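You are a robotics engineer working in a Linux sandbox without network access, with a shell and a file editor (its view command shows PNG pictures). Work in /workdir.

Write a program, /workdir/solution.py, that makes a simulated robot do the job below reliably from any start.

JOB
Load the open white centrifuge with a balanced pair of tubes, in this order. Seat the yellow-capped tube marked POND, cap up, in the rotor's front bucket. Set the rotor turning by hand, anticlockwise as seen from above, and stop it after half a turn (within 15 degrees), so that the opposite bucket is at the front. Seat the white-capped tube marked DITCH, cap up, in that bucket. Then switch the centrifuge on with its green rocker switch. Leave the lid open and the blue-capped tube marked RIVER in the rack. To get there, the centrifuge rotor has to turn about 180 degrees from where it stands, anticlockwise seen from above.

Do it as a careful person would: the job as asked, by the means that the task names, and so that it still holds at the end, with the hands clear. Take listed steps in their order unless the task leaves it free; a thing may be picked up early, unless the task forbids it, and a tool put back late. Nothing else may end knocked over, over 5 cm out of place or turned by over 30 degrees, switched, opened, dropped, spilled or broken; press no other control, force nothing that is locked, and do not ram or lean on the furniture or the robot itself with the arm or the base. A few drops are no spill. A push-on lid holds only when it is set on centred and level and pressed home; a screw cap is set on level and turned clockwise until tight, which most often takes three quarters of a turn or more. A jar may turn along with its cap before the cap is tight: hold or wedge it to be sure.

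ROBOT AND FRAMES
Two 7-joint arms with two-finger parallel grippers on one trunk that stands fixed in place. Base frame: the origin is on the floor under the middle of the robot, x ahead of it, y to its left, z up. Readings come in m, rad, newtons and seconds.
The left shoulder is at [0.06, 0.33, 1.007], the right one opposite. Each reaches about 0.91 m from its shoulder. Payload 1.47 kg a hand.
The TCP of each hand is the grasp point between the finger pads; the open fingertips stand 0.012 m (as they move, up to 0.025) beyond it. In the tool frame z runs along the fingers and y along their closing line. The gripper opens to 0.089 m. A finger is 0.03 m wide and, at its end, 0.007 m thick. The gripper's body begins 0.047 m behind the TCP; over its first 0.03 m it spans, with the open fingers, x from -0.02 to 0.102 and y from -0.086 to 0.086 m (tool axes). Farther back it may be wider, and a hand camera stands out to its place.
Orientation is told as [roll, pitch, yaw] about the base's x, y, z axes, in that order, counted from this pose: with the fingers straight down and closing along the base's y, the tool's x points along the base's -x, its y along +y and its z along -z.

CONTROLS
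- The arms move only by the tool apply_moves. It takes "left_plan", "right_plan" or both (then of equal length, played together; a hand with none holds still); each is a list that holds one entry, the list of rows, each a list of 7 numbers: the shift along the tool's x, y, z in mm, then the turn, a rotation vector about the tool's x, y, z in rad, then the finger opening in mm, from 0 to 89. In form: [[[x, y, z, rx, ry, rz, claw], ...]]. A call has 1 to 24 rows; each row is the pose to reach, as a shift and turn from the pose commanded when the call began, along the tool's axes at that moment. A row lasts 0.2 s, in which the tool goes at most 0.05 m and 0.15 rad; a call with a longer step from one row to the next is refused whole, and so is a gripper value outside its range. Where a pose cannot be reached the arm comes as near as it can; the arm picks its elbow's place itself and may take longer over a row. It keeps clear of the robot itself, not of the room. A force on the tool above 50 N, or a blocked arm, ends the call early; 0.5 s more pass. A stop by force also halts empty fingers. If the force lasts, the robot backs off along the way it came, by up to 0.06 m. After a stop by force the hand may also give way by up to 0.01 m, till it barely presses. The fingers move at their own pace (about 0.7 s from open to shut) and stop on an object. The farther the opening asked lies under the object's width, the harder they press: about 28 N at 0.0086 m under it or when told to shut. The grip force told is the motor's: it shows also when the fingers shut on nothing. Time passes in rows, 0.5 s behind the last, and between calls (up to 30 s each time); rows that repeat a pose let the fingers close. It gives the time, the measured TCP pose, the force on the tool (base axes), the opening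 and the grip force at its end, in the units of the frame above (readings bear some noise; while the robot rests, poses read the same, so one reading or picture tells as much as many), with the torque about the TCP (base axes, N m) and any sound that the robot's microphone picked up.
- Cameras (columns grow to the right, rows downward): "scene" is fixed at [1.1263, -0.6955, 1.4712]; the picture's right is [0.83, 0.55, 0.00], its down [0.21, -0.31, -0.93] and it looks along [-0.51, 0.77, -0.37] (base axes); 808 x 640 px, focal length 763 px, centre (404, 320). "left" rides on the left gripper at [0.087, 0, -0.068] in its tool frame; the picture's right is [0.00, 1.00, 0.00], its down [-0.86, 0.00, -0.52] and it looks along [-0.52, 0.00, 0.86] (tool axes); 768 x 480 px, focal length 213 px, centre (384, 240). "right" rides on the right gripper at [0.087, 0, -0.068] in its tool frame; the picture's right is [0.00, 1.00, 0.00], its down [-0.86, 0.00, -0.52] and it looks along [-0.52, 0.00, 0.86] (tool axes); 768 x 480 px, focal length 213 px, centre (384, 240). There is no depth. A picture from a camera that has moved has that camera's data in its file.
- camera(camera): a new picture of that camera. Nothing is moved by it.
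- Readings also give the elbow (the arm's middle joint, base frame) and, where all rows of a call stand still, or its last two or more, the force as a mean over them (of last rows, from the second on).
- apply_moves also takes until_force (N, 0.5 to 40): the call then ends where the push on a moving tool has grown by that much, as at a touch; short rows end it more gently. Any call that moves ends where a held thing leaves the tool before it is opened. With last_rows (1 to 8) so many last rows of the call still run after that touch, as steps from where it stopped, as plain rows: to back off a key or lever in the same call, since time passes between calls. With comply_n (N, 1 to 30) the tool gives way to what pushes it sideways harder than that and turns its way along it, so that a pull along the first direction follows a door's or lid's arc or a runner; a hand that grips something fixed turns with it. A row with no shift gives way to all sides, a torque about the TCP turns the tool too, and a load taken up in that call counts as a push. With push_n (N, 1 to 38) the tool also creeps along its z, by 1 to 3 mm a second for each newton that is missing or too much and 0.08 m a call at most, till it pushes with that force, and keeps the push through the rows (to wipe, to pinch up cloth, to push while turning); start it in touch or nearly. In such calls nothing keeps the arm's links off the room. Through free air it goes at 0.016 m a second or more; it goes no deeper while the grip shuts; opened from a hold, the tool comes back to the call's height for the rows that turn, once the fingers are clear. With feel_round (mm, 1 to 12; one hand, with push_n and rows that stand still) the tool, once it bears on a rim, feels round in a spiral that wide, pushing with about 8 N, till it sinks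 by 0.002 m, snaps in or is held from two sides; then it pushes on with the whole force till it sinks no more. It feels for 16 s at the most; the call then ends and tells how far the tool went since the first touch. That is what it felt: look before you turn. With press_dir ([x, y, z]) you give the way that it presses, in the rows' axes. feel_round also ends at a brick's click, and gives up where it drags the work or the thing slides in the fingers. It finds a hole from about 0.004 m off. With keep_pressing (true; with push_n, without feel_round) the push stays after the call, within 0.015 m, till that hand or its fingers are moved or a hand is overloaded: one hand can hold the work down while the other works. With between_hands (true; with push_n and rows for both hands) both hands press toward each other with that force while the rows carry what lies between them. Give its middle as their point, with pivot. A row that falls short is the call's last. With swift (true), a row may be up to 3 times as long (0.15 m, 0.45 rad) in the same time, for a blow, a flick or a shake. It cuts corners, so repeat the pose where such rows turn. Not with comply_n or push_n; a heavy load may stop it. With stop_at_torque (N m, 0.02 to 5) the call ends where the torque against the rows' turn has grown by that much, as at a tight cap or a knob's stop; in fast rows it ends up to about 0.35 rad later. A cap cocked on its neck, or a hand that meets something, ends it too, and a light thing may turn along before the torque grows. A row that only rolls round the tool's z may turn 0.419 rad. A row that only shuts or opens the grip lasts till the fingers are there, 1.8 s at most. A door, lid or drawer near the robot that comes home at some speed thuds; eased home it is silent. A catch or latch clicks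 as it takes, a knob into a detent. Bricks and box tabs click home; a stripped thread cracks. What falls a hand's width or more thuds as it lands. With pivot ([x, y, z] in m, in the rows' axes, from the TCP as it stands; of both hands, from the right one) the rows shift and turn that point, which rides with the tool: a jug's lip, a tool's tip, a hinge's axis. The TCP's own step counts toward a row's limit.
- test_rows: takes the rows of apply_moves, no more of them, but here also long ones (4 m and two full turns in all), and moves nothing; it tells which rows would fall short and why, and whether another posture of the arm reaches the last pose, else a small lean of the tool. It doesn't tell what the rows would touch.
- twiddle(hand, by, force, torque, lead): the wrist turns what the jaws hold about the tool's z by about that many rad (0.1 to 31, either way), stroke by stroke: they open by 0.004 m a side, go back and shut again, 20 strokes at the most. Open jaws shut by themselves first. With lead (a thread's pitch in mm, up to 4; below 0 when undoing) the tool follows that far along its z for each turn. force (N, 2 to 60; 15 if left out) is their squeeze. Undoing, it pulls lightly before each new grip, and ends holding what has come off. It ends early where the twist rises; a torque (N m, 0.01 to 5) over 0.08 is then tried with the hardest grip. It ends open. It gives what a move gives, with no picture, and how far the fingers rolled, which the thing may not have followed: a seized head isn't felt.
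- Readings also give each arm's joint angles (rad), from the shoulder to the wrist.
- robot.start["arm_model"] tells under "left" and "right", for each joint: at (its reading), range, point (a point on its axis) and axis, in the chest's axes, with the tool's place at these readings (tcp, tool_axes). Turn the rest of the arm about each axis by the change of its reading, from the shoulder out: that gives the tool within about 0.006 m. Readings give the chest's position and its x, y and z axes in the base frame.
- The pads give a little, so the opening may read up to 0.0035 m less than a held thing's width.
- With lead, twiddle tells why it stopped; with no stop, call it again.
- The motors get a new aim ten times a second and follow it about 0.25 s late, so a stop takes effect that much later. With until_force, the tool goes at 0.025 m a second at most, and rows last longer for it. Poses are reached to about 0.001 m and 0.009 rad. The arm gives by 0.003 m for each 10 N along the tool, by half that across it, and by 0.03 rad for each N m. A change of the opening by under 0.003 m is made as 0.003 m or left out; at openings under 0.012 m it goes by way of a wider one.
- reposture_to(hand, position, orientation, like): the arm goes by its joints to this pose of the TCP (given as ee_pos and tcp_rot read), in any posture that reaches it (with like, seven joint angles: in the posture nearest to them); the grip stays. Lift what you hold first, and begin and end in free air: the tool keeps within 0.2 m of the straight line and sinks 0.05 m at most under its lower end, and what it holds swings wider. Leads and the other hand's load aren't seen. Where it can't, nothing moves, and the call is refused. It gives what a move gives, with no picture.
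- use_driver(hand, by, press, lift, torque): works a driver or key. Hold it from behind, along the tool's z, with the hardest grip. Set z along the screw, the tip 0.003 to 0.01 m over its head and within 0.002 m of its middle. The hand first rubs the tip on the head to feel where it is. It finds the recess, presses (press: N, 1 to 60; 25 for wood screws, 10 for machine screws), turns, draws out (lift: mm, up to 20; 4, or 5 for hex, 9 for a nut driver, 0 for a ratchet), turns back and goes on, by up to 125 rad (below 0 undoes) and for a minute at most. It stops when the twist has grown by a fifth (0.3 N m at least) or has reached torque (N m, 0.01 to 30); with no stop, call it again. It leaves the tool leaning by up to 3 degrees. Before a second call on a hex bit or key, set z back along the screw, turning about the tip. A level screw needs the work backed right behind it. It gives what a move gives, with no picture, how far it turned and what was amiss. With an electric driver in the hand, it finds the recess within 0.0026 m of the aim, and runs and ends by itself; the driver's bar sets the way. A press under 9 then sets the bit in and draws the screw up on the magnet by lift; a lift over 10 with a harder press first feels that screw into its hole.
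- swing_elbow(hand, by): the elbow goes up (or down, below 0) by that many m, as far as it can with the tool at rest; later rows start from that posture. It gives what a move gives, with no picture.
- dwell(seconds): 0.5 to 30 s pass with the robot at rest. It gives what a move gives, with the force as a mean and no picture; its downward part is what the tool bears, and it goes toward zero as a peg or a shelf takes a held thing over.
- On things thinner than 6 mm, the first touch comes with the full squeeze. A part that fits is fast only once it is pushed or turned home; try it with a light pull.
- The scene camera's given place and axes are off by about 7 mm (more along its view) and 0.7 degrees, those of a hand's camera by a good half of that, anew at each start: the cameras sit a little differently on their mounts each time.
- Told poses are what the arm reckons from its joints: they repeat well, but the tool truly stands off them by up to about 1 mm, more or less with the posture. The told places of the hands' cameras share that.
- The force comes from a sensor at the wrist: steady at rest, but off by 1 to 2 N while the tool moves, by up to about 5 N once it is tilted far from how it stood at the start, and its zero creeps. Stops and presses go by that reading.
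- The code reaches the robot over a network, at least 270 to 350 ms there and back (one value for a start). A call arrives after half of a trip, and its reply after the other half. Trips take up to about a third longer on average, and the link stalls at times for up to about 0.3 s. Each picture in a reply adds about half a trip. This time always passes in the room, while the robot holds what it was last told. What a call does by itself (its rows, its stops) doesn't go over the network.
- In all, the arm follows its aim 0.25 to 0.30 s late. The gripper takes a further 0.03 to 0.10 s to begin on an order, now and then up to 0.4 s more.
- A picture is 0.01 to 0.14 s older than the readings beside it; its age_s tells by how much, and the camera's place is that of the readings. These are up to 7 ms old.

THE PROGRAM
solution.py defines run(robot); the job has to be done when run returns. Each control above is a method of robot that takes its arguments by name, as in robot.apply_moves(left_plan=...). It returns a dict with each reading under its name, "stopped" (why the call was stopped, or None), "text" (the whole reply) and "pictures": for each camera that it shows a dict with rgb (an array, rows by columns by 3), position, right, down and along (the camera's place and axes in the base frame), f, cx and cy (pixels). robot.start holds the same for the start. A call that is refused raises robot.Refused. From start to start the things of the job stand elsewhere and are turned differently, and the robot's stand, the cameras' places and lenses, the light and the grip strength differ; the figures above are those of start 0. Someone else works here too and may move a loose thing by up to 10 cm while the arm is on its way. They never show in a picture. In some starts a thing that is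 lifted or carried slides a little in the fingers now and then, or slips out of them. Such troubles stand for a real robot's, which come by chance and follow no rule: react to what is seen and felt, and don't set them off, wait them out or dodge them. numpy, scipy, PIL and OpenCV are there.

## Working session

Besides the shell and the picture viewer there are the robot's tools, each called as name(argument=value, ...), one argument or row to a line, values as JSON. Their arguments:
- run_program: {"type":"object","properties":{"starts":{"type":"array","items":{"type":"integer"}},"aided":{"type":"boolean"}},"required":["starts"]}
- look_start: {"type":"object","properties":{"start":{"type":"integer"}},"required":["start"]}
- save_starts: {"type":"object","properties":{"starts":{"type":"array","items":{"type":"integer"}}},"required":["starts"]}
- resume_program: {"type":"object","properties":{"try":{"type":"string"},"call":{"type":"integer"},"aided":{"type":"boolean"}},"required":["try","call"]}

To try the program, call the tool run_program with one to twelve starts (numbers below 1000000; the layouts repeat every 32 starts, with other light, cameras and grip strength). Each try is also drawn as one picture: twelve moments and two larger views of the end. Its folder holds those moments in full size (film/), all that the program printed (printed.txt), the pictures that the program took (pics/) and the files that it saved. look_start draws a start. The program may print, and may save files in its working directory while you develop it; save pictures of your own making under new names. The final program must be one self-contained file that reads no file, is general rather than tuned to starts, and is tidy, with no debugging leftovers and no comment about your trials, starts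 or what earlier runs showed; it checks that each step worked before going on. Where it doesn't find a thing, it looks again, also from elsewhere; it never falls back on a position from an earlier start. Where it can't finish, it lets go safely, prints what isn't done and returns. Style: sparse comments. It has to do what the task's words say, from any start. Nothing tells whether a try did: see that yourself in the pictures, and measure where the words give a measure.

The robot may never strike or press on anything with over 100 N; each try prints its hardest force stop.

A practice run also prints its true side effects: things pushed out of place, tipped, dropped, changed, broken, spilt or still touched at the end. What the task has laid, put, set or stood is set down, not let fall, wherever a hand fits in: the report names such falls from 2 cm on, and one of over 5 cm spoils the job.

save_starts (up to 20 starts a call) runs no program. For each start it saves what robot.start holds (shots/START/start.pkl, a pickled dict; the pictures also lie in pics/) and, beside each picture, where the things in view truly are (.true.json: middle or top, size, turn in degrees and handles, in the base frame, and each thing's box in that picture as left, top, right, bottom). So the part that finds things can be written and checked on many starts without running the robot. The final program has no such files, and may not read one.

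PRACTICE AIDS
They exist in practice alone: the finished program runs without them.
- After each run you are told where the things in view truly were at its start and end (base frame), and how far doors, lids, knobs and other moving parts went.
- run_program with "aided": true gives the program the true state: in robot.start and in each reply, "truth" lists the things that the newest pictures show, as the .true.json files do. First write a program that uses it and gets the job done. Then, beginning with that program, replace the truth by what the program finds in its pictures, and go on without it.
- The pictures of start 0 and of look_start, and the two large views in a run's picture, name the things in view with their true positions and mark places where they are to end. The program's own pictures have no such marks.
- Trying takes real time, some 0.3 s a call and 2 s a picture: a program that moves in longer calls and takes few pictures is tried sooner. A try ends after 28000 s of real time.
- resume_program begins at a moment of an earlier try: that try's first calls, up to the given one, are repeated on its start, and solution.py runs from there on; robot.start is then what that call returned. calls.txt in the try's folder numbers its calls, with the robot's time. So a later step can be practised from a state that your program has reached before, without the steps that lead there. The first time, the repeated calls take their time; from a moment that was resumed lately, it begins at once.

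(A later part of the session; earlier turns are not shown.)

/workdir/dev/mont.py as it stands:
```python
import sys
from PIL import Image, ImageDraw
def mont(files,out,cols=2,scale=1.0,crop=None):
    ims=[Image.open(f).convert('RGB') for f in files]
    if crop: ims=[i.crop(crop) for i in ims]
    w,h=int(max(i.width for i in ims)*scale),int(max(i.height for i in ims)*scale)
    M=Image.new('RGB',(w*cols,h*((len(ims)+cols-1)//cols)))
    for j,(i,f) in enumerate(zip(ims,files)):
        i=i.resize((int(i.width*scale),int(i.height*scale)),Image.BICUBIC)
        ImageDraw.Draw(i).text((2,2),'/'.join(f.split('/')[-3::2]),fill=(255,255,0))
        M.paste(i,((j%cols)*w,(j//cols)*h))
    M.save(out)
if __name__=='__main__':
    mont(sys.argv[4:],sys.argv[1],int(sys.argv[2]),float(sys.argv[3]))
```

View /tmp/a.png

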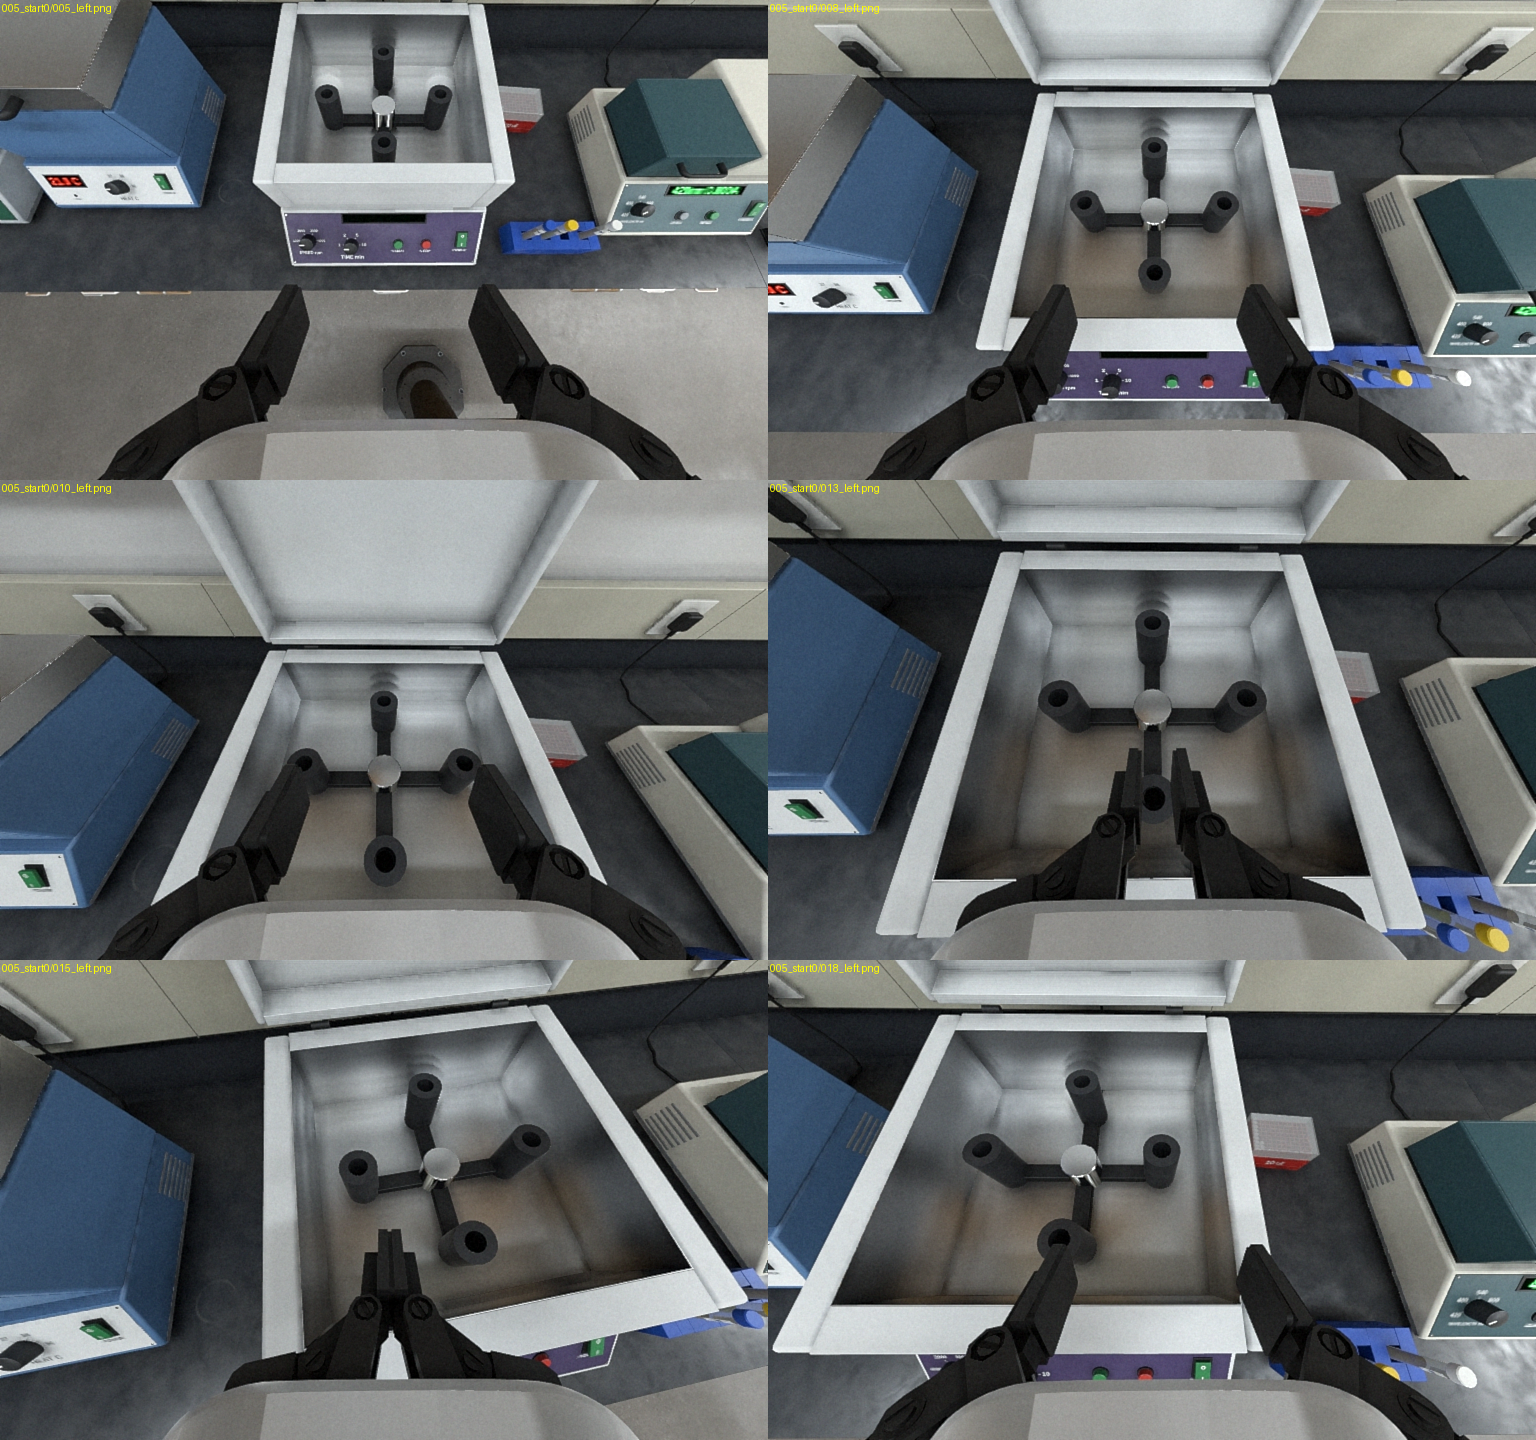

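View /tmp/b.png

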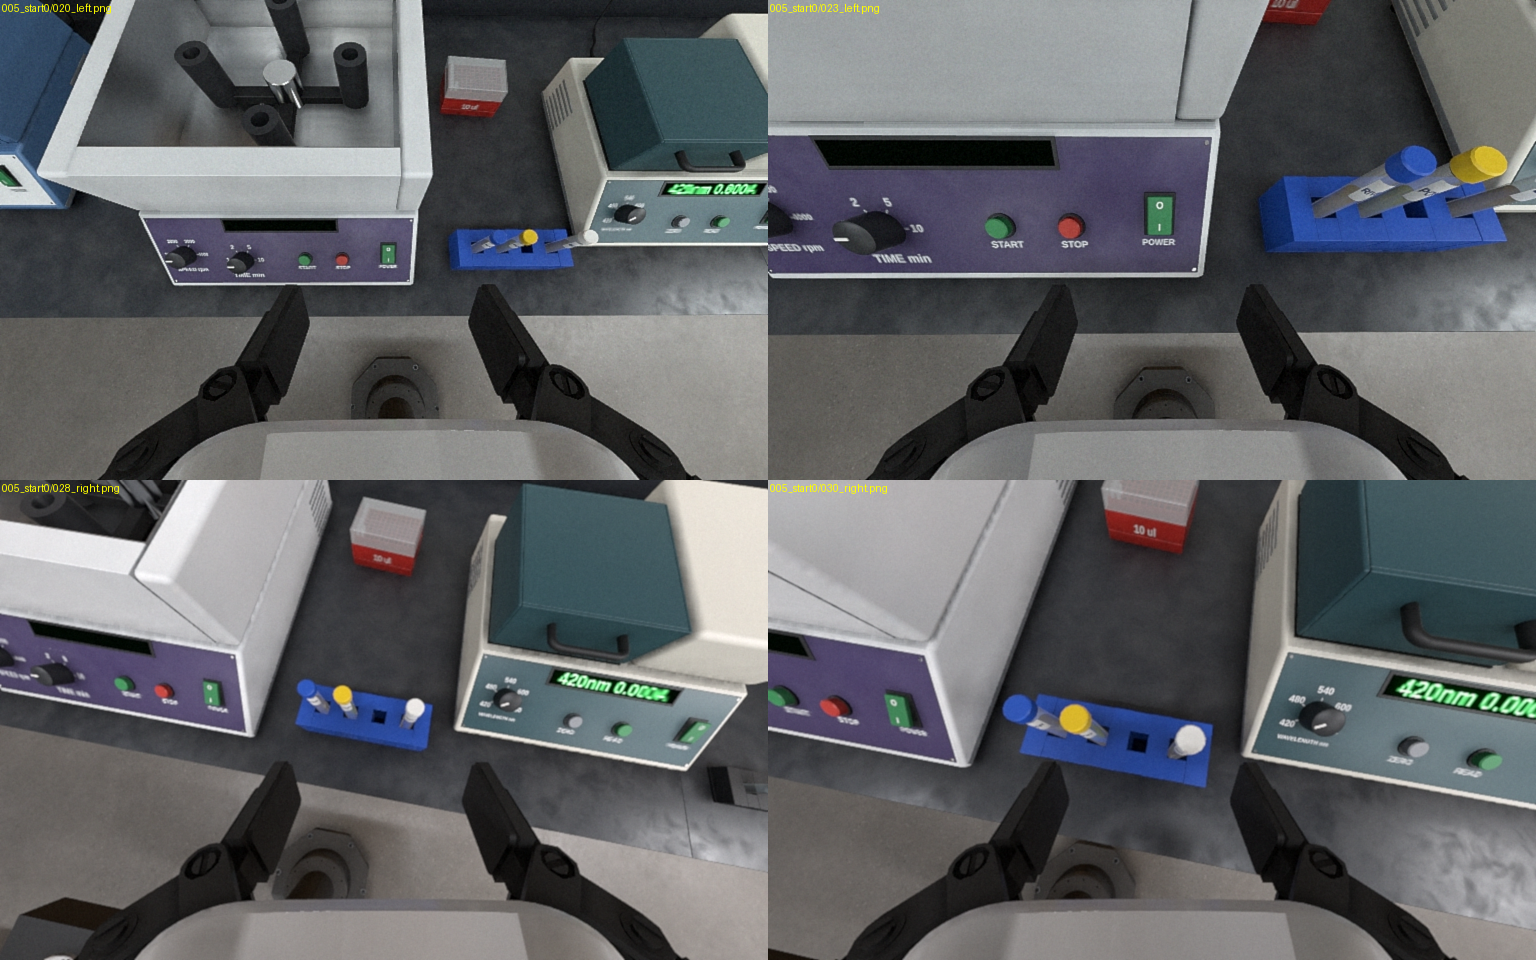

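```bash
cd /workdir; cat > dev/tri.py <<'E'
import numpy as np, json
from scipy.optimize import least_squares
from scipy.spatial.transform import Rotation as Ro
np.set_printoptions(precision=4,suppress=True)
D='runs/005_start0/pics/'
obs={
'005':dict(b=(383,51),l=(326,94),r=(441,93),f=(384,142),h=(383,104),oFL=(254,182),oFR=(514,182),iFL=(273,163),iFR=(493,163),iBL=(297,14),iBR=(468,14),pTL=(281,210),pTR=(484,210),pBL=(292,263),pBR=(477,263),sw=(461,240),stop=(426,245),start=(398,245),ye=(572,225),wh=(616,226)),
'008':dict(b=(386,147),l=(315,203),r=(457,203),f=(386,272),h=(386,209),oFL=(208,349),oFR=(566,349),oBL=(269,93),oBR=(503,94),iFL=(243,318),iFR=(532,318),iBL=(286,107),iBR=(485,107),ye=(636,378),wh=(696,378),stop=(439,383),start=(403,383)),
'010':dict(b=(384,222),f=(385,379),l=(303,283),r=(464,283),h=(384,289),oBL=(268,171),oBR=(498,171)),
'013':dict(b=(384,143),l=(289,218),r=(478,218),f=(386,318),h=(385,225),oFL=(108,453),oFR=(657,451),iFL=(168,400),iFR=(602,396),iBL=(252,90),iBR=(513,90),oBL=(233,72),oBR=(534,74)),
'015':dict(b=(425,125),l=(357,207),r=(531,180),f=(476,281),h=(442,203)),
'018':dict(b=(314,121),l=(212,189),r=(393,189),f=(291,279),h=(310,200),oFL=(5,391),iFL=(62,345),iFR=(472,345)),
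'020':dict(l=(190,53),r=(351,53),f=(261,119),h=(281,73),oFL=(38,176),oFR=(433,177),iFL=(78,146),iFR=(399,147),pTL=(141,214),pTR=(416,214),pBL=(175,283),pBR=(412,281),sw=(388,254),stop=(343,260),start=(305,260),ye=(530,237),wh=(591,237)),
'023':dict(pTR=(445,137),pBR=(430,273),sw=(391,215),stop=(302,228),start=(229,228),ye=(712,161),dTL=(42,139),dTR=(292,139)),
}
cams={k:json.load(open(D+k+'_left.json')) for k in obs}
names=sorted({n for o in obs.values() for n in o if sum(n in p for p in obs.values())>1})
def res(x,cal=1):
    r=[]
    for k,o in obs.items():
        c=cams[k];C=np.array([c['right'],c['down'],c['along']])
        for n,uv in o.items():
            if n not in names: continue
            P=x[6+3*names.index(n):][:3]
            q=Ro.from_rotvec(x[3:6]).apply(C@(P-c['position'])-x[:3])
            r+=[c['f']*q[0]/q[2]+c['cx']-uv[0],c['f']*q[1]/q[2]+c['cy']-uv[1]]
    return np.r_[r,x[:3]/.004,x[3:6]/.007]
s=least_squares(res,np.r_[np.zeros(6),np.tile([.8,.2,1.],len(names))],loss='soft_l1')
print(s.x[:6],np.std(s.fun))
for i,n in enumerate(names): print(n,s.x[6+3*i:][:3])
E
python3 dev/tri.py
```

```text
[-0.0025  0.0011 -0.0008 -0.0089 -0.0048 -0.0014] 0.6958197023952152
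b [0.9979 0.2204 1.0837]
f [0.7786 0.2195 1.0834]
h [0.89   0.2199 1.0563]
iBL [1.0612 0.3944 1.1085]
iBR [1.0618 0.0496 1.1092]
iFL [0.7184 0.3932 1.1092]
iFR [0.7189 0.0455 1.1072]
l [0.8873 0.331  1.0846]
oBL [1.1064 0.4357 1.1002]
oBR [1.1008 0.0089 1.1042]
oFL [0.6845 0.4271 1.1063]
oFR [0.6839 0.0122 1.1048]
pBL [0.5824 0.4307 0.9246]
pBR [0.581  0.0161 0.9369]
pTL [0.6809 0.4313 1.0032]
pTR [0.6843 0.0113 0.9927]
r [0.8887 0.1102 1.0832]
start [0.6155 0.1905 0.9672]
stop [0.6157 0.13   0.9659]
sw [0.6256 0.055  0.9704]
wh [ 0.6377 -0.2236  1.0265]
ye [ 0.6389 -0.1376  1.0265]
```

```bash
cd /workdir
cat > dev/lib0.py <<'E'
import numpy as np, pickle, time
from scipy.spatial.transform import Rotation as Ro
np.set_printoptions(precision=4,suppress=True)
R0=np.diag([-1.,1,-1]); D=np.radians
def tool(psi,th):
    z=np.array([np.sin(th)*np.cos(psi),np.sin(th)*np.sin(psi),-np.cos(th)])
    x=np.array([np.cos(th)*np.cos(psi),np.cos(th)*np.sin(psi),np.sin(th)])
    return np.column_stack([x,np.cross(z,x),z])
class B:
    def __init__(s,robot):
        s.robot=robot; s.r=robot.start; s.truth=robot.start.get('truth'); s.g={'left':89,'right':89}
    def pose(s,h):
        r=s.r; return np.array(r[h+'_ee_pos']),Ro.from_euler('xyz',r[h+'_tcp_rot']).as_matrix()@R0
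    def rec(s,r,h,tag):
        s.r=r
        ex={k:v for k,v in r.items() if not(k.startswith('left_') or k.startswith('right_') or k.startswith('chest') or 'allow' in k or k in('text','truth','pictures','t','stopped'))}
        print(tag,r['t'],h,r['stopped'],r[h+'_ee_pos'],'F',r[h+'_wrist_force'],'w',r[h+'_grip_width'],r[h+'_finger_force'],ex)
    def go(s,h,pts,g=None,step=.04,hold=0,tag='go',**kw):
        if g is not None: s.g[h]=g
        p,R=s.pose(h); seq=[]
        for p1,R1 in pts:
            p1=np.array(p1);w=Ro.from_matrix(R.T@R1).as_rotvec()
            n=int(max(np.linalg.norm(p1-p)/step,np.linalg.norm(w)/.13))+1
            seq+=[(p+(p1-p)*k/n,R@Ro.from_rotvec(w*k/n).as_matrix()) for k in range(1,n+1)]
            p,R=p1,R1
        seq+=[(p,R)]*hold
        while seq:
            p0,Ra=s.pose(h)
            rows=[[*(1000*Ra.T@(p-p0)),*Ro.from_matrix(Ra.T@R).as_rotvec(),s.g[h]] for p,R in seq[:24]]
            seq=seq[24:]
            s.rec(s.robot.apply_moves(**{h+'_plan':[rows]},**kw),h,tag)
            if s.r['stopped']: break
    def grip(s,h,g):
        s.g[h]=g
        s.rec(s.robot.apply_moves(**{h+'_plan':[[[0,0,0,0,0,0,g]]*2]}),h,'grip')
    def roll(s):
        pl={}
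        for h in('left','right'):
            sg=np.sign(s.r[h+'_joint angles'][6])*(1 if h=='left' else -1)
            pl[h+'_plan']=[[[0,0,0,0,0,sg*np.pi*k/9,89] for k in range(1,10)]]
        s.rec(s.robot.apply_moves(**pl),'left','roll')
    def look(s,c,names=('centrifuge tube','centrifuge rotor','tube rack','centrifuge power switch')):
        r=s.robot.camera(camera=c); s.truth=r.get('truth',[])
        print('   T',[(t['name'][-6:],t.get('centre'),t.get('tilt',t.get('now'))) for t in s.truth if t['name'] in names])
        return r
    def things(s,n): return [t for t in s.truth if t['name']==n]
E
cat dev/lib0.py > solution.py; cat >> solution.py <<'E'
def run(robot):
    b=B(robot); b.roll(); h='left'
    C=np.array([.89,.22,0]); Z=np.array([0,0,1.])
    b.go('right',[([.45,-.42,1.2],tool(D(50),D(60)))])
    Y=np.array([.64,-.138,1.012]); R=tool(D(-15),D(45))
    b.go(h,[([.55,0,1.22],R),(Y+.1*Z-.03*R[:,2],R)],40); b.look(h)
    b.go(h,[(Y-.045*R[:,2],R),(Y,R)],36,step=.02); b.look(h)
    b.grip(h,0); b.look(h)
    b.go(h,[(Y+.07*Z,R)],step=.015); b.look(h); b.look('right'); b.look('scene')
    F=C+[-.11,0,1.02+.098]; R2=tool(D(-8),D(45))
    b.go(h,[(Y+.21*Z,R),(F+.1*Z,R2),(F+.075*Z,R2)],step=.03); b.look(h); b.look('scene')
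    b.go(h,[(F-.015*Z,R2)],step=.005,until_force=4); b.look(h); b.look('scene')
    b.grip(h,40); b.look(h)
    b.go(h,[(F+.06*Z-.02*R2[:,2],R2)],60); b.look(h); b.look('scene')
    def P(a,z=1.088): return C+[-.11*np.cos(D(a)),-.11*np.sin(D(a)),z]
    R3=tool(D(-5),D(38))
    back=-.006*np.array([1,0,0])
    b.go(h,[(P(0)+back-.05*R3[:,2],R3),(P(0)+back,R3)],60,step=.01,until_force=6); b.look(h); b.look('scene')
    b.grip(h,48)
    b.go(h,[(P(a)+back,R3) for a in range(3,46,3)],hold=2); b.look(h)
    b.grip(h,70); b.look(h); robot.dwell(seconds=2); b.look(h)
    b.go(h,[(P(45)+back-.03*R3[:,2]+.05*Z,R3),(P(45,1.2)+back,R3)],step=.02); b.look(h)
    R4=tool(D(-15),D(38))
    b.go(h,[(P(-45,1.14)+back,R4)],62); b.look(h)
    b.go(h,[(P(-45)+back,R4)],step=.01,until_force=6); b.look(h)
    b.grip(h,48)
    b.go(h,[(P(a)+back,R4) for a in range(-41,0,4)]+[(P(0,1.15),R4)],step=.04)
    for i in range(4): b.look(h)
    robot.dwell(seconds=3); b.look(h)
    R5=tool(D(-5),D(55)); S=np.array([.615,.055,.971]); n=np.array([.62,0,-.78])
    tcp=S+.015*R5[:,0]-.025*R5[:,2]
    b.go(h,[([.7,.2,1.22],R4),([.55,.06,1.2],R5),(tcp-.03*n,R5)],0); b.look(h)
    b.go(h,[(tcp+.02*n,R5)],step=.003,until_force=3); b.look(h)
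    for i in range(4):
        p,_=b.pose(h); b.go(h,[(p+.001*n,R5)],hold=2); b.look(h)
    b.go(h,[(tcp-.06*n,R5)],89);b.look(h)
E
```

```text
(no output)
```

run_program(
  starts=[0],
  aided=true,
)

```text
start 0: the program ran to its end; ended at 98 s after 61 calls; force stops 0; side effects: none; picture: runs/006_start0/film.png
truly, at the start (base frame, m): centrifuge tube middle [0.64, -0.138, 0.973], turned -90.0 degrees; centrifuge rotor middle [0.89, 0.22, 1.041], turned to 0.0 degrees (shut 0.0, open 180.0); centrifuge tube middle [0.64, -0.222, 0.973], turned -90.0 degrees; centrifuge power switch middle [0.626, 0.055, 0.975], turned to -7.0 degrees (shut -7.0, open 7.0); centrifuge tube middle [0.64, -0.096, 0.973], turned -90.0 degrees; tube rack middle [0.64, -0.159, 0.935], turned -90.0 degrees
truly, at the end (base frame, m): centrifuge tube middle [0.891, 0.111, 1.079], turned 5.0 degrees; centrifuge rotor middle [0.89, 0.22, 1.041], turned to 89.8 degrees (shut 0.0, open 180.0); centrifuge tube middle [0.64, -0.222, 0.973], turned -90.0 degrees; centrifuge back bucket top [0.89, 0.33, 1.02], turned 0.0 degrees; centrifuge power switch middle [0.626, 0.055, 0.975], turned to 7.0 degrees (shut -7.0, open 7.0); centrifuge stop button middle [0.618, 0.13, 0.968], slid to -0.0 (shut 0.0, open 0.004); centrifuge start button middle [0.618, 0.19, 0.968], slid to -0.0 (shut 0.0, open 0.004); centrifuge tube middle [0.638, -0.097, 0.973], turned -93.0 degrees; centrifuge time dial middle [0.612, 0.29, 0.972], turned to 0.0 degrees (shut 0.0, open 180.0); tube rack middle [0.64, -0.159, 0.935], turned -90.0 degrees; centrifuge speed dial middle [0.62, 0.38, 0.978], turned to 0.0 degrees (shut 0.0, open 180.0); photometer wavelength dial middle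 [0.693, -0.355, 0.975], turned to 0.0 degrees (shut 0.0, open 240.0); photometer zero button middle [0.685, -0.46, 0.961], slid to -0.0 (shut 0.0, open 0.004); photometer read button middle [0.685, -0.53, 0.961], slid to -0.0 (shut 0.0, open 0.004); centrifuge bench top drawer middle [0.771, 0.2, 0.753], slid to 0.0 (shut 0.0, open 0.4); photometer power switch middle [0.696, -0.62, 0.97], turned to 7.0 degrees (shut -7.0, open 7.0)
truly, parts that move: centrifuge rotor turns from 0 (shut) to 180 (open) degrees: 0 at the start, 0 to 89.8 on the way, 89.8 at the end; centrifuge power switch turns from -7 (shut) to 7 (open) degrees: -7 at the start, -7 to 7 on the way, 7 at the end; photometer zero button slides from 0 (shut) to 4 (open) mm: -0 at the start, -0 to -0 on the way, -0 at the end; photometer wavelength dial turns from 0 (shut) to 240 (open) degrees: 0 at the start, 0 to 0 on the way, 0 at the end; photometer read button slides from 0 (shut) to 4 (open) mm: -0 at the start, -0 to -0 on the way, -0 at the end; photometer power switch turns from -7 (shut) to 7 (open) degrees: 7 at the start, 7 to 7 on the way, 7 at the end; photometer lid turns from 0 (shut) to 100 (open) degrees: -0 at the start, -0 to -0 on the way, -0 at the end; centrifuge stop button slides from 0 (shut) to 4 (open) mm: -0 at the start, -0 to -0 on the way, -0 at the end
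[-2.4, 0.6, -0.2] w 0.0 19.6 {}
   T [('e tube', [0.891, 0.111, 1.079], 0), (' rotor', [0.89, 0.22, 1.041], 89.8), ('e tube', [0.64, -0.222, 0.973], 0), ('switch', [0.626, 0.055, 0.975], -7.0), ('e tube', [0.638, -0.097, 0.973], 0), ('e rack', [0.64, -0.159, 0.935], 0)]
go 86.6 left stopped in row 13 (left hand): the force on the tool changed by as much as was asked; the commanded pose now lies on the row's line, as far along as the tool got [0.6047, 0.0553, 0.9977] F [-2.6, 0.3, 0.3] w 0.0 20.1 {'stopped in row 13 (left hand)': "the force on the tool changed by as much as was asked; the commanded pose now lies on the row's line, as far along as the tool got"}
   T [('e tube', [0.891, 0.111, 1.079], 0), (' rotor', [0.89, 0.22, 1.041], 89.8), ('e tube', [0.64, -0.222, 0.973], 0), ('switch', [0.626, 0.055, 0.975], -7.0), ('e tube', [0.638, -0.097, 0.973], 0), ('e rack', [0.64, -0.159, 0.935], 0)]
go 88.9 left None [0.6049, 0.0555, 0.9975] F [-3.6, 0.1, 3.1] w 0.0 20.4 {}
   T [('e tube', [0.891, 0.111, 1.079], 0), (' rotor', [0.89, 0.22, 1.041], 89.8), ('e tube', [0.64, -0.222, 0.973], 0), ('switch', [0.626, 0.055, 0.975], -6.5), ('e tube', [0.638, -0.097, 0.973], 0), ('e rack', [0.64, -0.159, 0.935], 0)]
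go 91.1 left None [0.6048, 0.0553, 0.9974] F [-5.1, 0.4, 4.7] w 0.0 20.0 {}
   T [('e tube', [0.891, 0.111, 1.079], 0), (' rotor', [0.89, 0.22, 1.041], 89.8), ('e tube', [0.64, -0.222, 0.973], 0), ('switch', [0.626, 0.055, 0.975], -6.3), ('e tube', [0.638, -0.097, 0.973], 0), ('e rack', [0.64, -0.159, 0.935], 0)]
go 93.3 left None [0.6049, 0.0556, 0.9972] F [-7.2, 0.8, 6.7] w 0.0 19.9 {}
   T [('e tube', [0.891, 0.111, 1.079], 0), (' rotor', [0.89, 0.22, 1.041], 89.8), ('e tube', [0.64, -0.222, 0.973], 0), ('switch', [0.626, 0.055, 0.975], -5.4), ('e tube', [0.638, -0.097, 0.973], 0), ('e rack', [0.64, -0.159, 0.935], 0)]
go 95.5 left None [0.6055, 0.0553, 0.9949] F [-6.2, 0.9, 3.1] w 0.0 20.5 {'heard': 'click'}
   T [('e tube', [0.891, 0.111, 1.079], 0), (' rotor', [0.89, 0.22, 1.041], 89.8), ('e tube', [0.64, -0.222, 0.973], 0), ('switch', [0.626, 0.055, 0.975], 7.0), ('e tube', [0.638, -0.097, 0.973], 0), ('e rack', [0.64, -0.159, 0.935], 0)]
go 97.7 left None [0.5674, 0.0573, 1.0424] F [-2.0, 0.2, -0.1] w 0.0887 0.1 {}
   T [('e tube', [0.891, 0.111, 1.079], 0), (' rotor', [0.89, 0.22, 1.041], 89.8), ('e tube', [0.64, -0.222, 0.973], 0), ('switch', [0.626, 0.055, 0.975], 7.0), ('e tube', [0.638, -0.097, 0.973], 0), ('e rack', [0.64, -0.159, 0.935], 0)]
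```

```bash
cd /workdir; sed -e "s/('e tube', \[0.64, -0.222, 0.973\], 0), //; s/('switch'[^)]*), *//; s/('e rack', \[0.64, -0.159, 0.935\], 0)//; s/\[0.89, 0.22, 1.041\], //; s/the commanded pose.*got//" runs/006_start0/printed.txt | cut -c1-190 | head -50; ls runs/006_start0/pics/*.png | xargs -n1 basename | tr '\n' ' '
```

```text
roll 2.8 left None [0.2863, 0.1438, 1.2974] F [-0.1, 0.1, 0.1] w 0.0887 0.1 {}
go 5.9 right None [0.45, -0.4199, 1.1996] F [-0.5, -0.5, 0.3] w 0.0887 0.0 {}
go 9.5 left None [0.6199, -0.1324, 1.1342] F [-1.5, 0.4, 0.0] w 0.0405 0.1 {}
   T [('e tube', [0.64, -0.138, 0.973], 0), (' rotor', 0.0), ('e tube', [0.64, -0.096, 0.973], 0), ]
go 12.6 left None [0.6395, -0.138, 1.012] F [-1.6, 0.3, 0.1] w 0.0365 0.0 {}
   T [('e tube', [0.64, -0.138, 0.973], 0), (' rotor', 0.0), ('e tube', [0.642, -0.093, 0.973], 5), ]
grip 14.8 left None [0.6397, -0.1376, 1.0116] F [-1.6, 0.3, -0.1] w 0.0196 28.0 {}
   T [('e tube', [0.64, -0.138, 0.973], 0), (' rotor', 0.0), ('e tube', [0.639, -0.096, 0.973], 1), ]
go 17.4 left None [0.64, -0.1378, 1.0821] F [-1.6, 0.2, -0.6] w 0.0196 27.2 {}
   T [('e tube', [0.641, -0.138, 1.044], 0), (' rotor', 0.0), ('e tube', [0.638, -0.097, 0.973], 0), ]
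   T [('e tube', [0.641, -0.138, 1.044], 0), (' rotor', 0.0), ('e tube', [0.638, -0.097, 0.973], 0), ]
   T [('e tube', [0.641, -0.138, 1.044], 0), (' rotor', 0.0), ('e tube', [0.638, -0.097, 0.973], 0), ]
go 24.8 left None [0.7781, 0.2191, 1.1946] F [-1.7, 0.3, -0.5] w 0.0196 27.9 {}
   T [('e tube', [0.778, 0.219, 1.157], 1), (' rotor', 0.0), ('e tube', [0.638, -0.097, 0.973], 0), ]
   T [('e tube', [0.778, 0.219, 1.157], 1), (' rotor', 0.0), ('e tube', [0.638, -0.097, 0.973], 0), ]
go 30.6 left stopped in row 19 (left hand): the force on the tool changed by as much as was asked; "}
   T [('e tube', [0.78, 0.219, 1.079], 1), (' rotor', 0.0), ('e tube', [0.638, -0.097, 0.973], 0), ]
   T [('e tube', [0.78, 0.219, 1.079], 1), (' rotor', 0.0), ('e tube', [0.638, -0.097, 0.973], 0), ]
grip 34.2 left None [0.7795, 0.2205, 1.1156] F [-1.7, 0.1, -0.1] w 0.0401 0.1 {}
   T [('e tube', [0.781, 0.218, 1.079], 0), (' rotor', 0.0), ('e tube', [0.638, -0.097, 0.973], 0), ]
go 36.2 left None [0.7665, 0.2221, 1.1928] F [-1.6, 0.3, -0.1] w 0.06 0.1 {}
   T [('e tube', [0.781, 0.219, 1.079], 0), (' rotor', 0.0), ('e tube', [0.638, -0.097, 0.973], 0), ]
   T [('e tube', [0.781, 0.219, 1.079], 0), (' rotor', 0.0), ('e tube', [0.638, -0.097, 0.973], 0), ]
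go 43.1 left None [0.7737, 0.2206, 1.0873] F [-1.4, 0.4, -0.4] w 0.06 0.0 {}
   T [('e tube', [0.781, 0.219, 1.079], 0), (' rotor', 0.0), ('e tube', [0.638, -0.097, 0.973], 0), ]
   T [('e tube', [0.781, 0.219, 1.079], 0), (' rotor', 0.0), ('e tube', [0.638, -0.097, 0.973], 0), ]
grip 46.0 left None [0.7736, 0.2207, 1.0874] F [-1.4, 0.4, -0.1] w 0.0481 0.0 {}
go 50.5 left None [0.8066, 0.1421, 1.0883] F [-1.4, 1.4, -0.2] w 0.0481 0.8 {}
   T [('e tube', [0.814, 0.142, 1.079], 0), (' rotor', 44.8), ('e tube', [0.638, -0.097, 0.973], 0), ]
grip 52.6 left None [0.8066, 0.1421, 1.0882] F [-1.6, 0.4, -0.2] w 0.0699 0.1 {}
   T [('e tube', [0.814, 0.142, 1.079], 0), (' rotor', 44.8), ('e tube', [0.638, -0.097, 0.973], 0), ]
   T [('e tube', [0.814, 0.142, 1.079], 0), (' rotor', 44.8), ('e tube', [0.638, -0.097, 0.973], 0), ]
go 59.5 left None [0.8023, 0.142, 1.1943] F [-1.4, 0.4, -0.2] w 0.0699 0.0 {'left hand out of reach, approached as far as the arm can': 'row 7 (row 7: the arm is stretched; short by 0.007 m 
   T [('e tube', [0.814, 0.142, 1.079], 0), (' rotor', 44.8), ('e tube', [0.638, -0.097, 0.973], 0), ]
go 62.5 left None [0.8062, 0.298, 1.1403] F [-1.4, 0.1, -0.3] w 0.0619 0.0 {}
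   T [('e tube', [0.814, 0.142, 1.079], 0), (' rotor', 44.8), , ('e tube', [0.638, -0.097, 0.973], 0)]
go 66.2 left None [0.8066, 0.2981, 1.0877] F [-1.2, 0.4, -0.3] w 0.0619 0.0 {}
   T [('e tube', [0.814, 0.142, 1.079], 0), (' rotor', 44.8), ]
grip 68.3 left None [0.8066, 0.2979, 1.0877] F [-1.2, 0.6, -0.1] w 0.0481 0.4 {}
go 71.9 left None [0.7793, 0.2193, 1.1496] F [-1.2, 0.1, -0.6] w 0.0481 0.0 {}
   T [('e tube', [0.891, 0.111, 1.079], 0), (' rotor', 89.8), ('e tube', [0.638, -0.097, 0.973], 0), ]
   T [('e tube', [0.891, 0.111, 1.079], 0), (' rotor', 89.8), ('e tube', [0.638, -0.097, 0.973], 0), ]
   T [('e tube', [0.891, 0.111, 1.079], 0), (' rotor', 89.8), ('e tube', [0.638, -0.097, 0.973], 0), ]
   T [('e tube', [0.891, 0.111, 1.079], 0), (' rotor', 89.8), ('e tube', [0.638, -0.097, 0.973], 0), ]
   T [('e tube', [0.891, 0.111, 1.079], 0), (' rotor', 89.8), ('e tube', [0.638, -0.097, 0.973], 0), ]
go 82.6 left None [0.5851, 0.0561, 1.0211] F [-2.4, 0.6, -0.2] w 0.0 19.6 {}
   T [('e tube', [0.891, 0.111, 1.079], 0), (' rotor', 89.8), ('e tube', [0.638, -0.097, 0.973], 0), ]
go 86.6 left stopped in row 13 (left hand): the force on the tool changed by as much as was asked; "}
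   T [('e tube', [0.891, 0.111, 1.079], 0), (' rotor', 89.8), ('e tube', [0.638, -0.097, 0.973], 0), ]
go 88.9 left None [0.6049, 0.0555, 0.9975] F [-3.6, 0.1, 3.1] w 0.0 20.4 {}
000_left.png 000_right.png 000_scene.png 005_left.png 008_left.png 010_left.png 012_left.png 014_right.png 015_scene.png 018_left.png 019_scene.png 021_left.png 023_scene.png 025_left.png 027_left.png 028_scene.png 031_left.png 032_scene.png 036_left.png 038_left.png 041_left.png 043_left.png 046_left.png 048_left.png 052_left.png 053_left.png 054_left.png 056_left.png 058_left.png 061_left.png 064_left.png 066_left.png 068_left.png 071_left.png 073_left.png 075_left.png 
```

```bash
cd /workdir/runs/006_start0/pics; python3 ../../../dev/mont.py /tmp/a.png 2 1 ./008_left.png ./012_left.png ./014_right.png ./018_left.png ./031_left.png ./036_left.png; python3 - <<'E'
import sys; sys.path.insert(0,'/workdir/dev')
from mont import mont
mont(['./019_scene.png','./023_scene.png','./032_scene.png'],'/tmp/b.png',3,1.3,(400,120,808,440))
E
```

```text
(no output)
```

View /tmp/a.png

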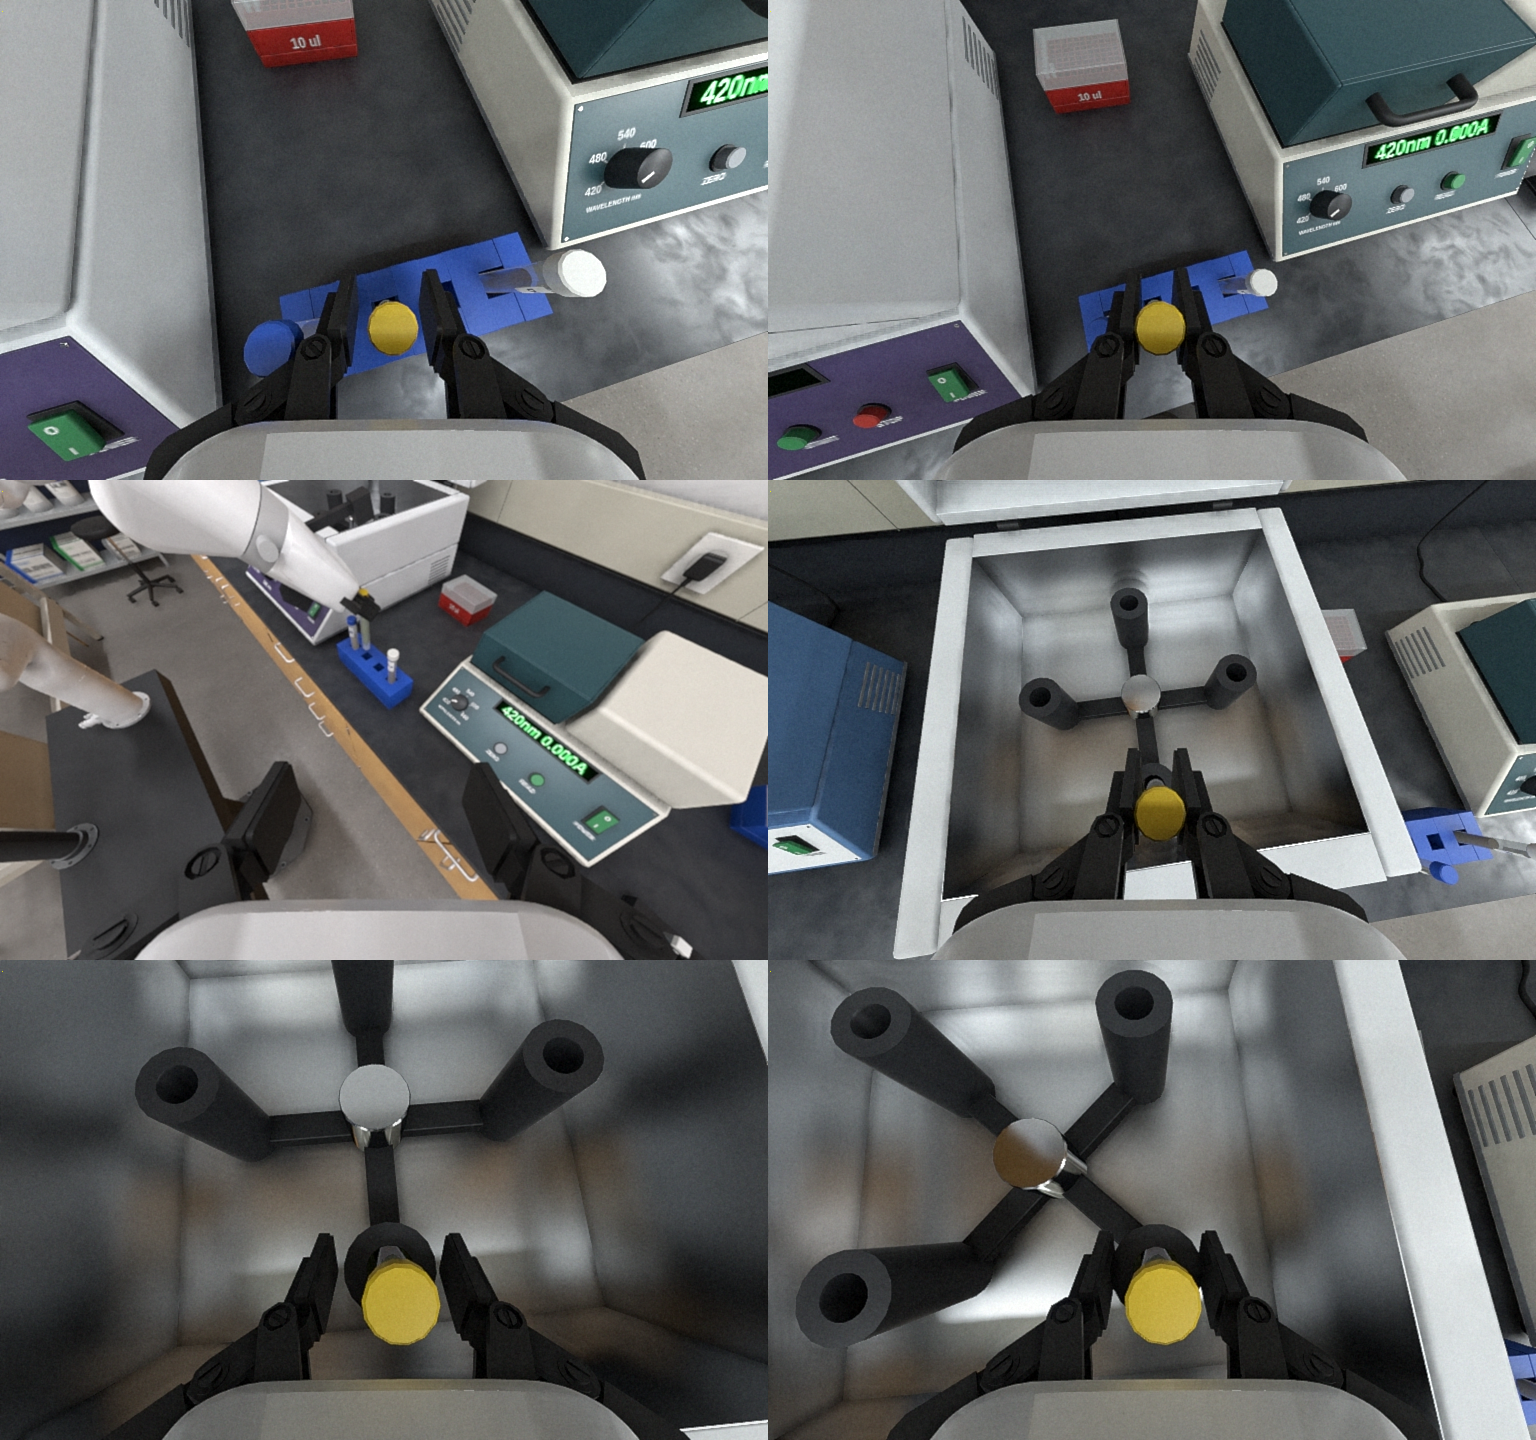

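View /tmp/b.png

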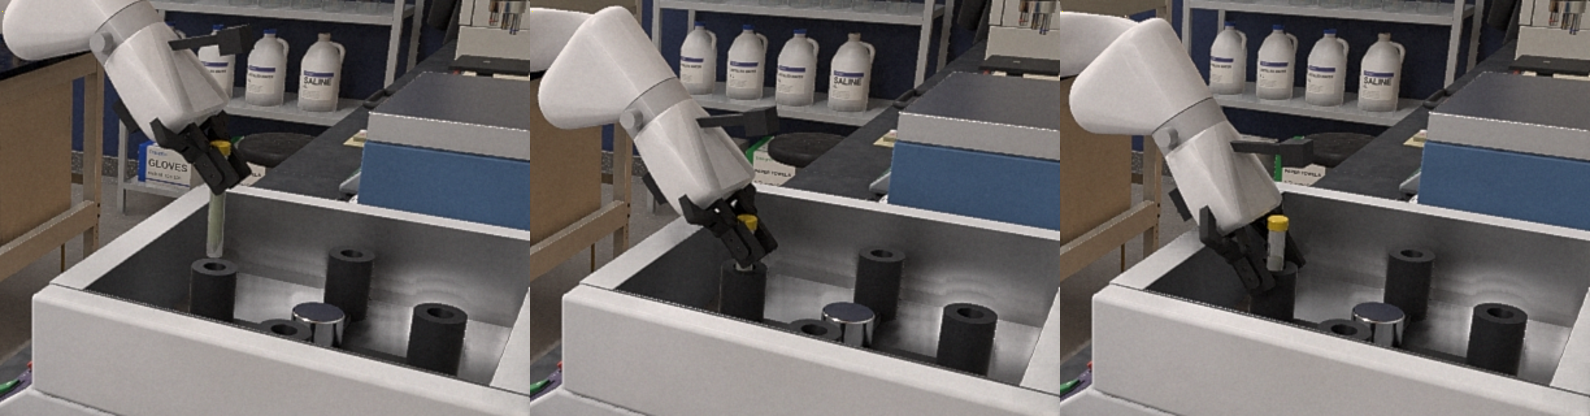

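```bash
cd /workdir
cat dev/lib0.py > solution.py; cat >> solution.py <<'E'
def run(robot):
    b=B(robot); Z=np.array([0,0,1.]); h='right'
    tubes=b.things('centrifuge tube'); psi=D(tubes[0]['yaw']+90)
    c0=np.mean([t['centre'] for t in tubes],0)
    b.roll()
    R=tool(psi,D(55)); f=np.array([np.cos(psi),np.sin(psi),0]); l=np.cross(Z,f)
    def tubes():
        b.look(h); return sorted([np.array(t['centre']) for t in b.things('centrifuge tube')],key=lambda p:p@l)
    b.go(h,[(c0+.2*Z-.06*f,R)],36); ts=tubes()
    for k in (1,0):
        Y=ts[k]+.029*Z-.012*R[:,2]
        b.go(h,[(Y+.07*Z-.02*f,R)],34); ts=tubes()
        Y=ts[k]+.029*Z-.012*R[:,2]
        b.go(h,[(Y+.07*Z-.02*f,R),(Y+.02*Z-.02*f,R),(Y,R)],step=.02); b.grip(h,0)
        b.go(h,[(Y+.1*Z,R)],step=.015); b.look(h)
        b.go(h,[(Y+.2*Z,R),(Y+.2*Z+.1*l-.02*f,R)],step=.025); b.look(h)
        b.go(h,[(Y+.2*Z,R),(Y+.2*Z+.1*l-.02*f,R),(Y+.2*Z,R),(Y+.07*Z,R)],step=.025); b.look(h)
        b.go(h,[(Y,R)],step=.005,until_force=4); b.grip(h,34)
        b.go(h,[(Y+.02*Z-.02*f,R),(Y+.1*Z-.02*f,R)]); ts=tubes()
E
```

```text
(no output)
```

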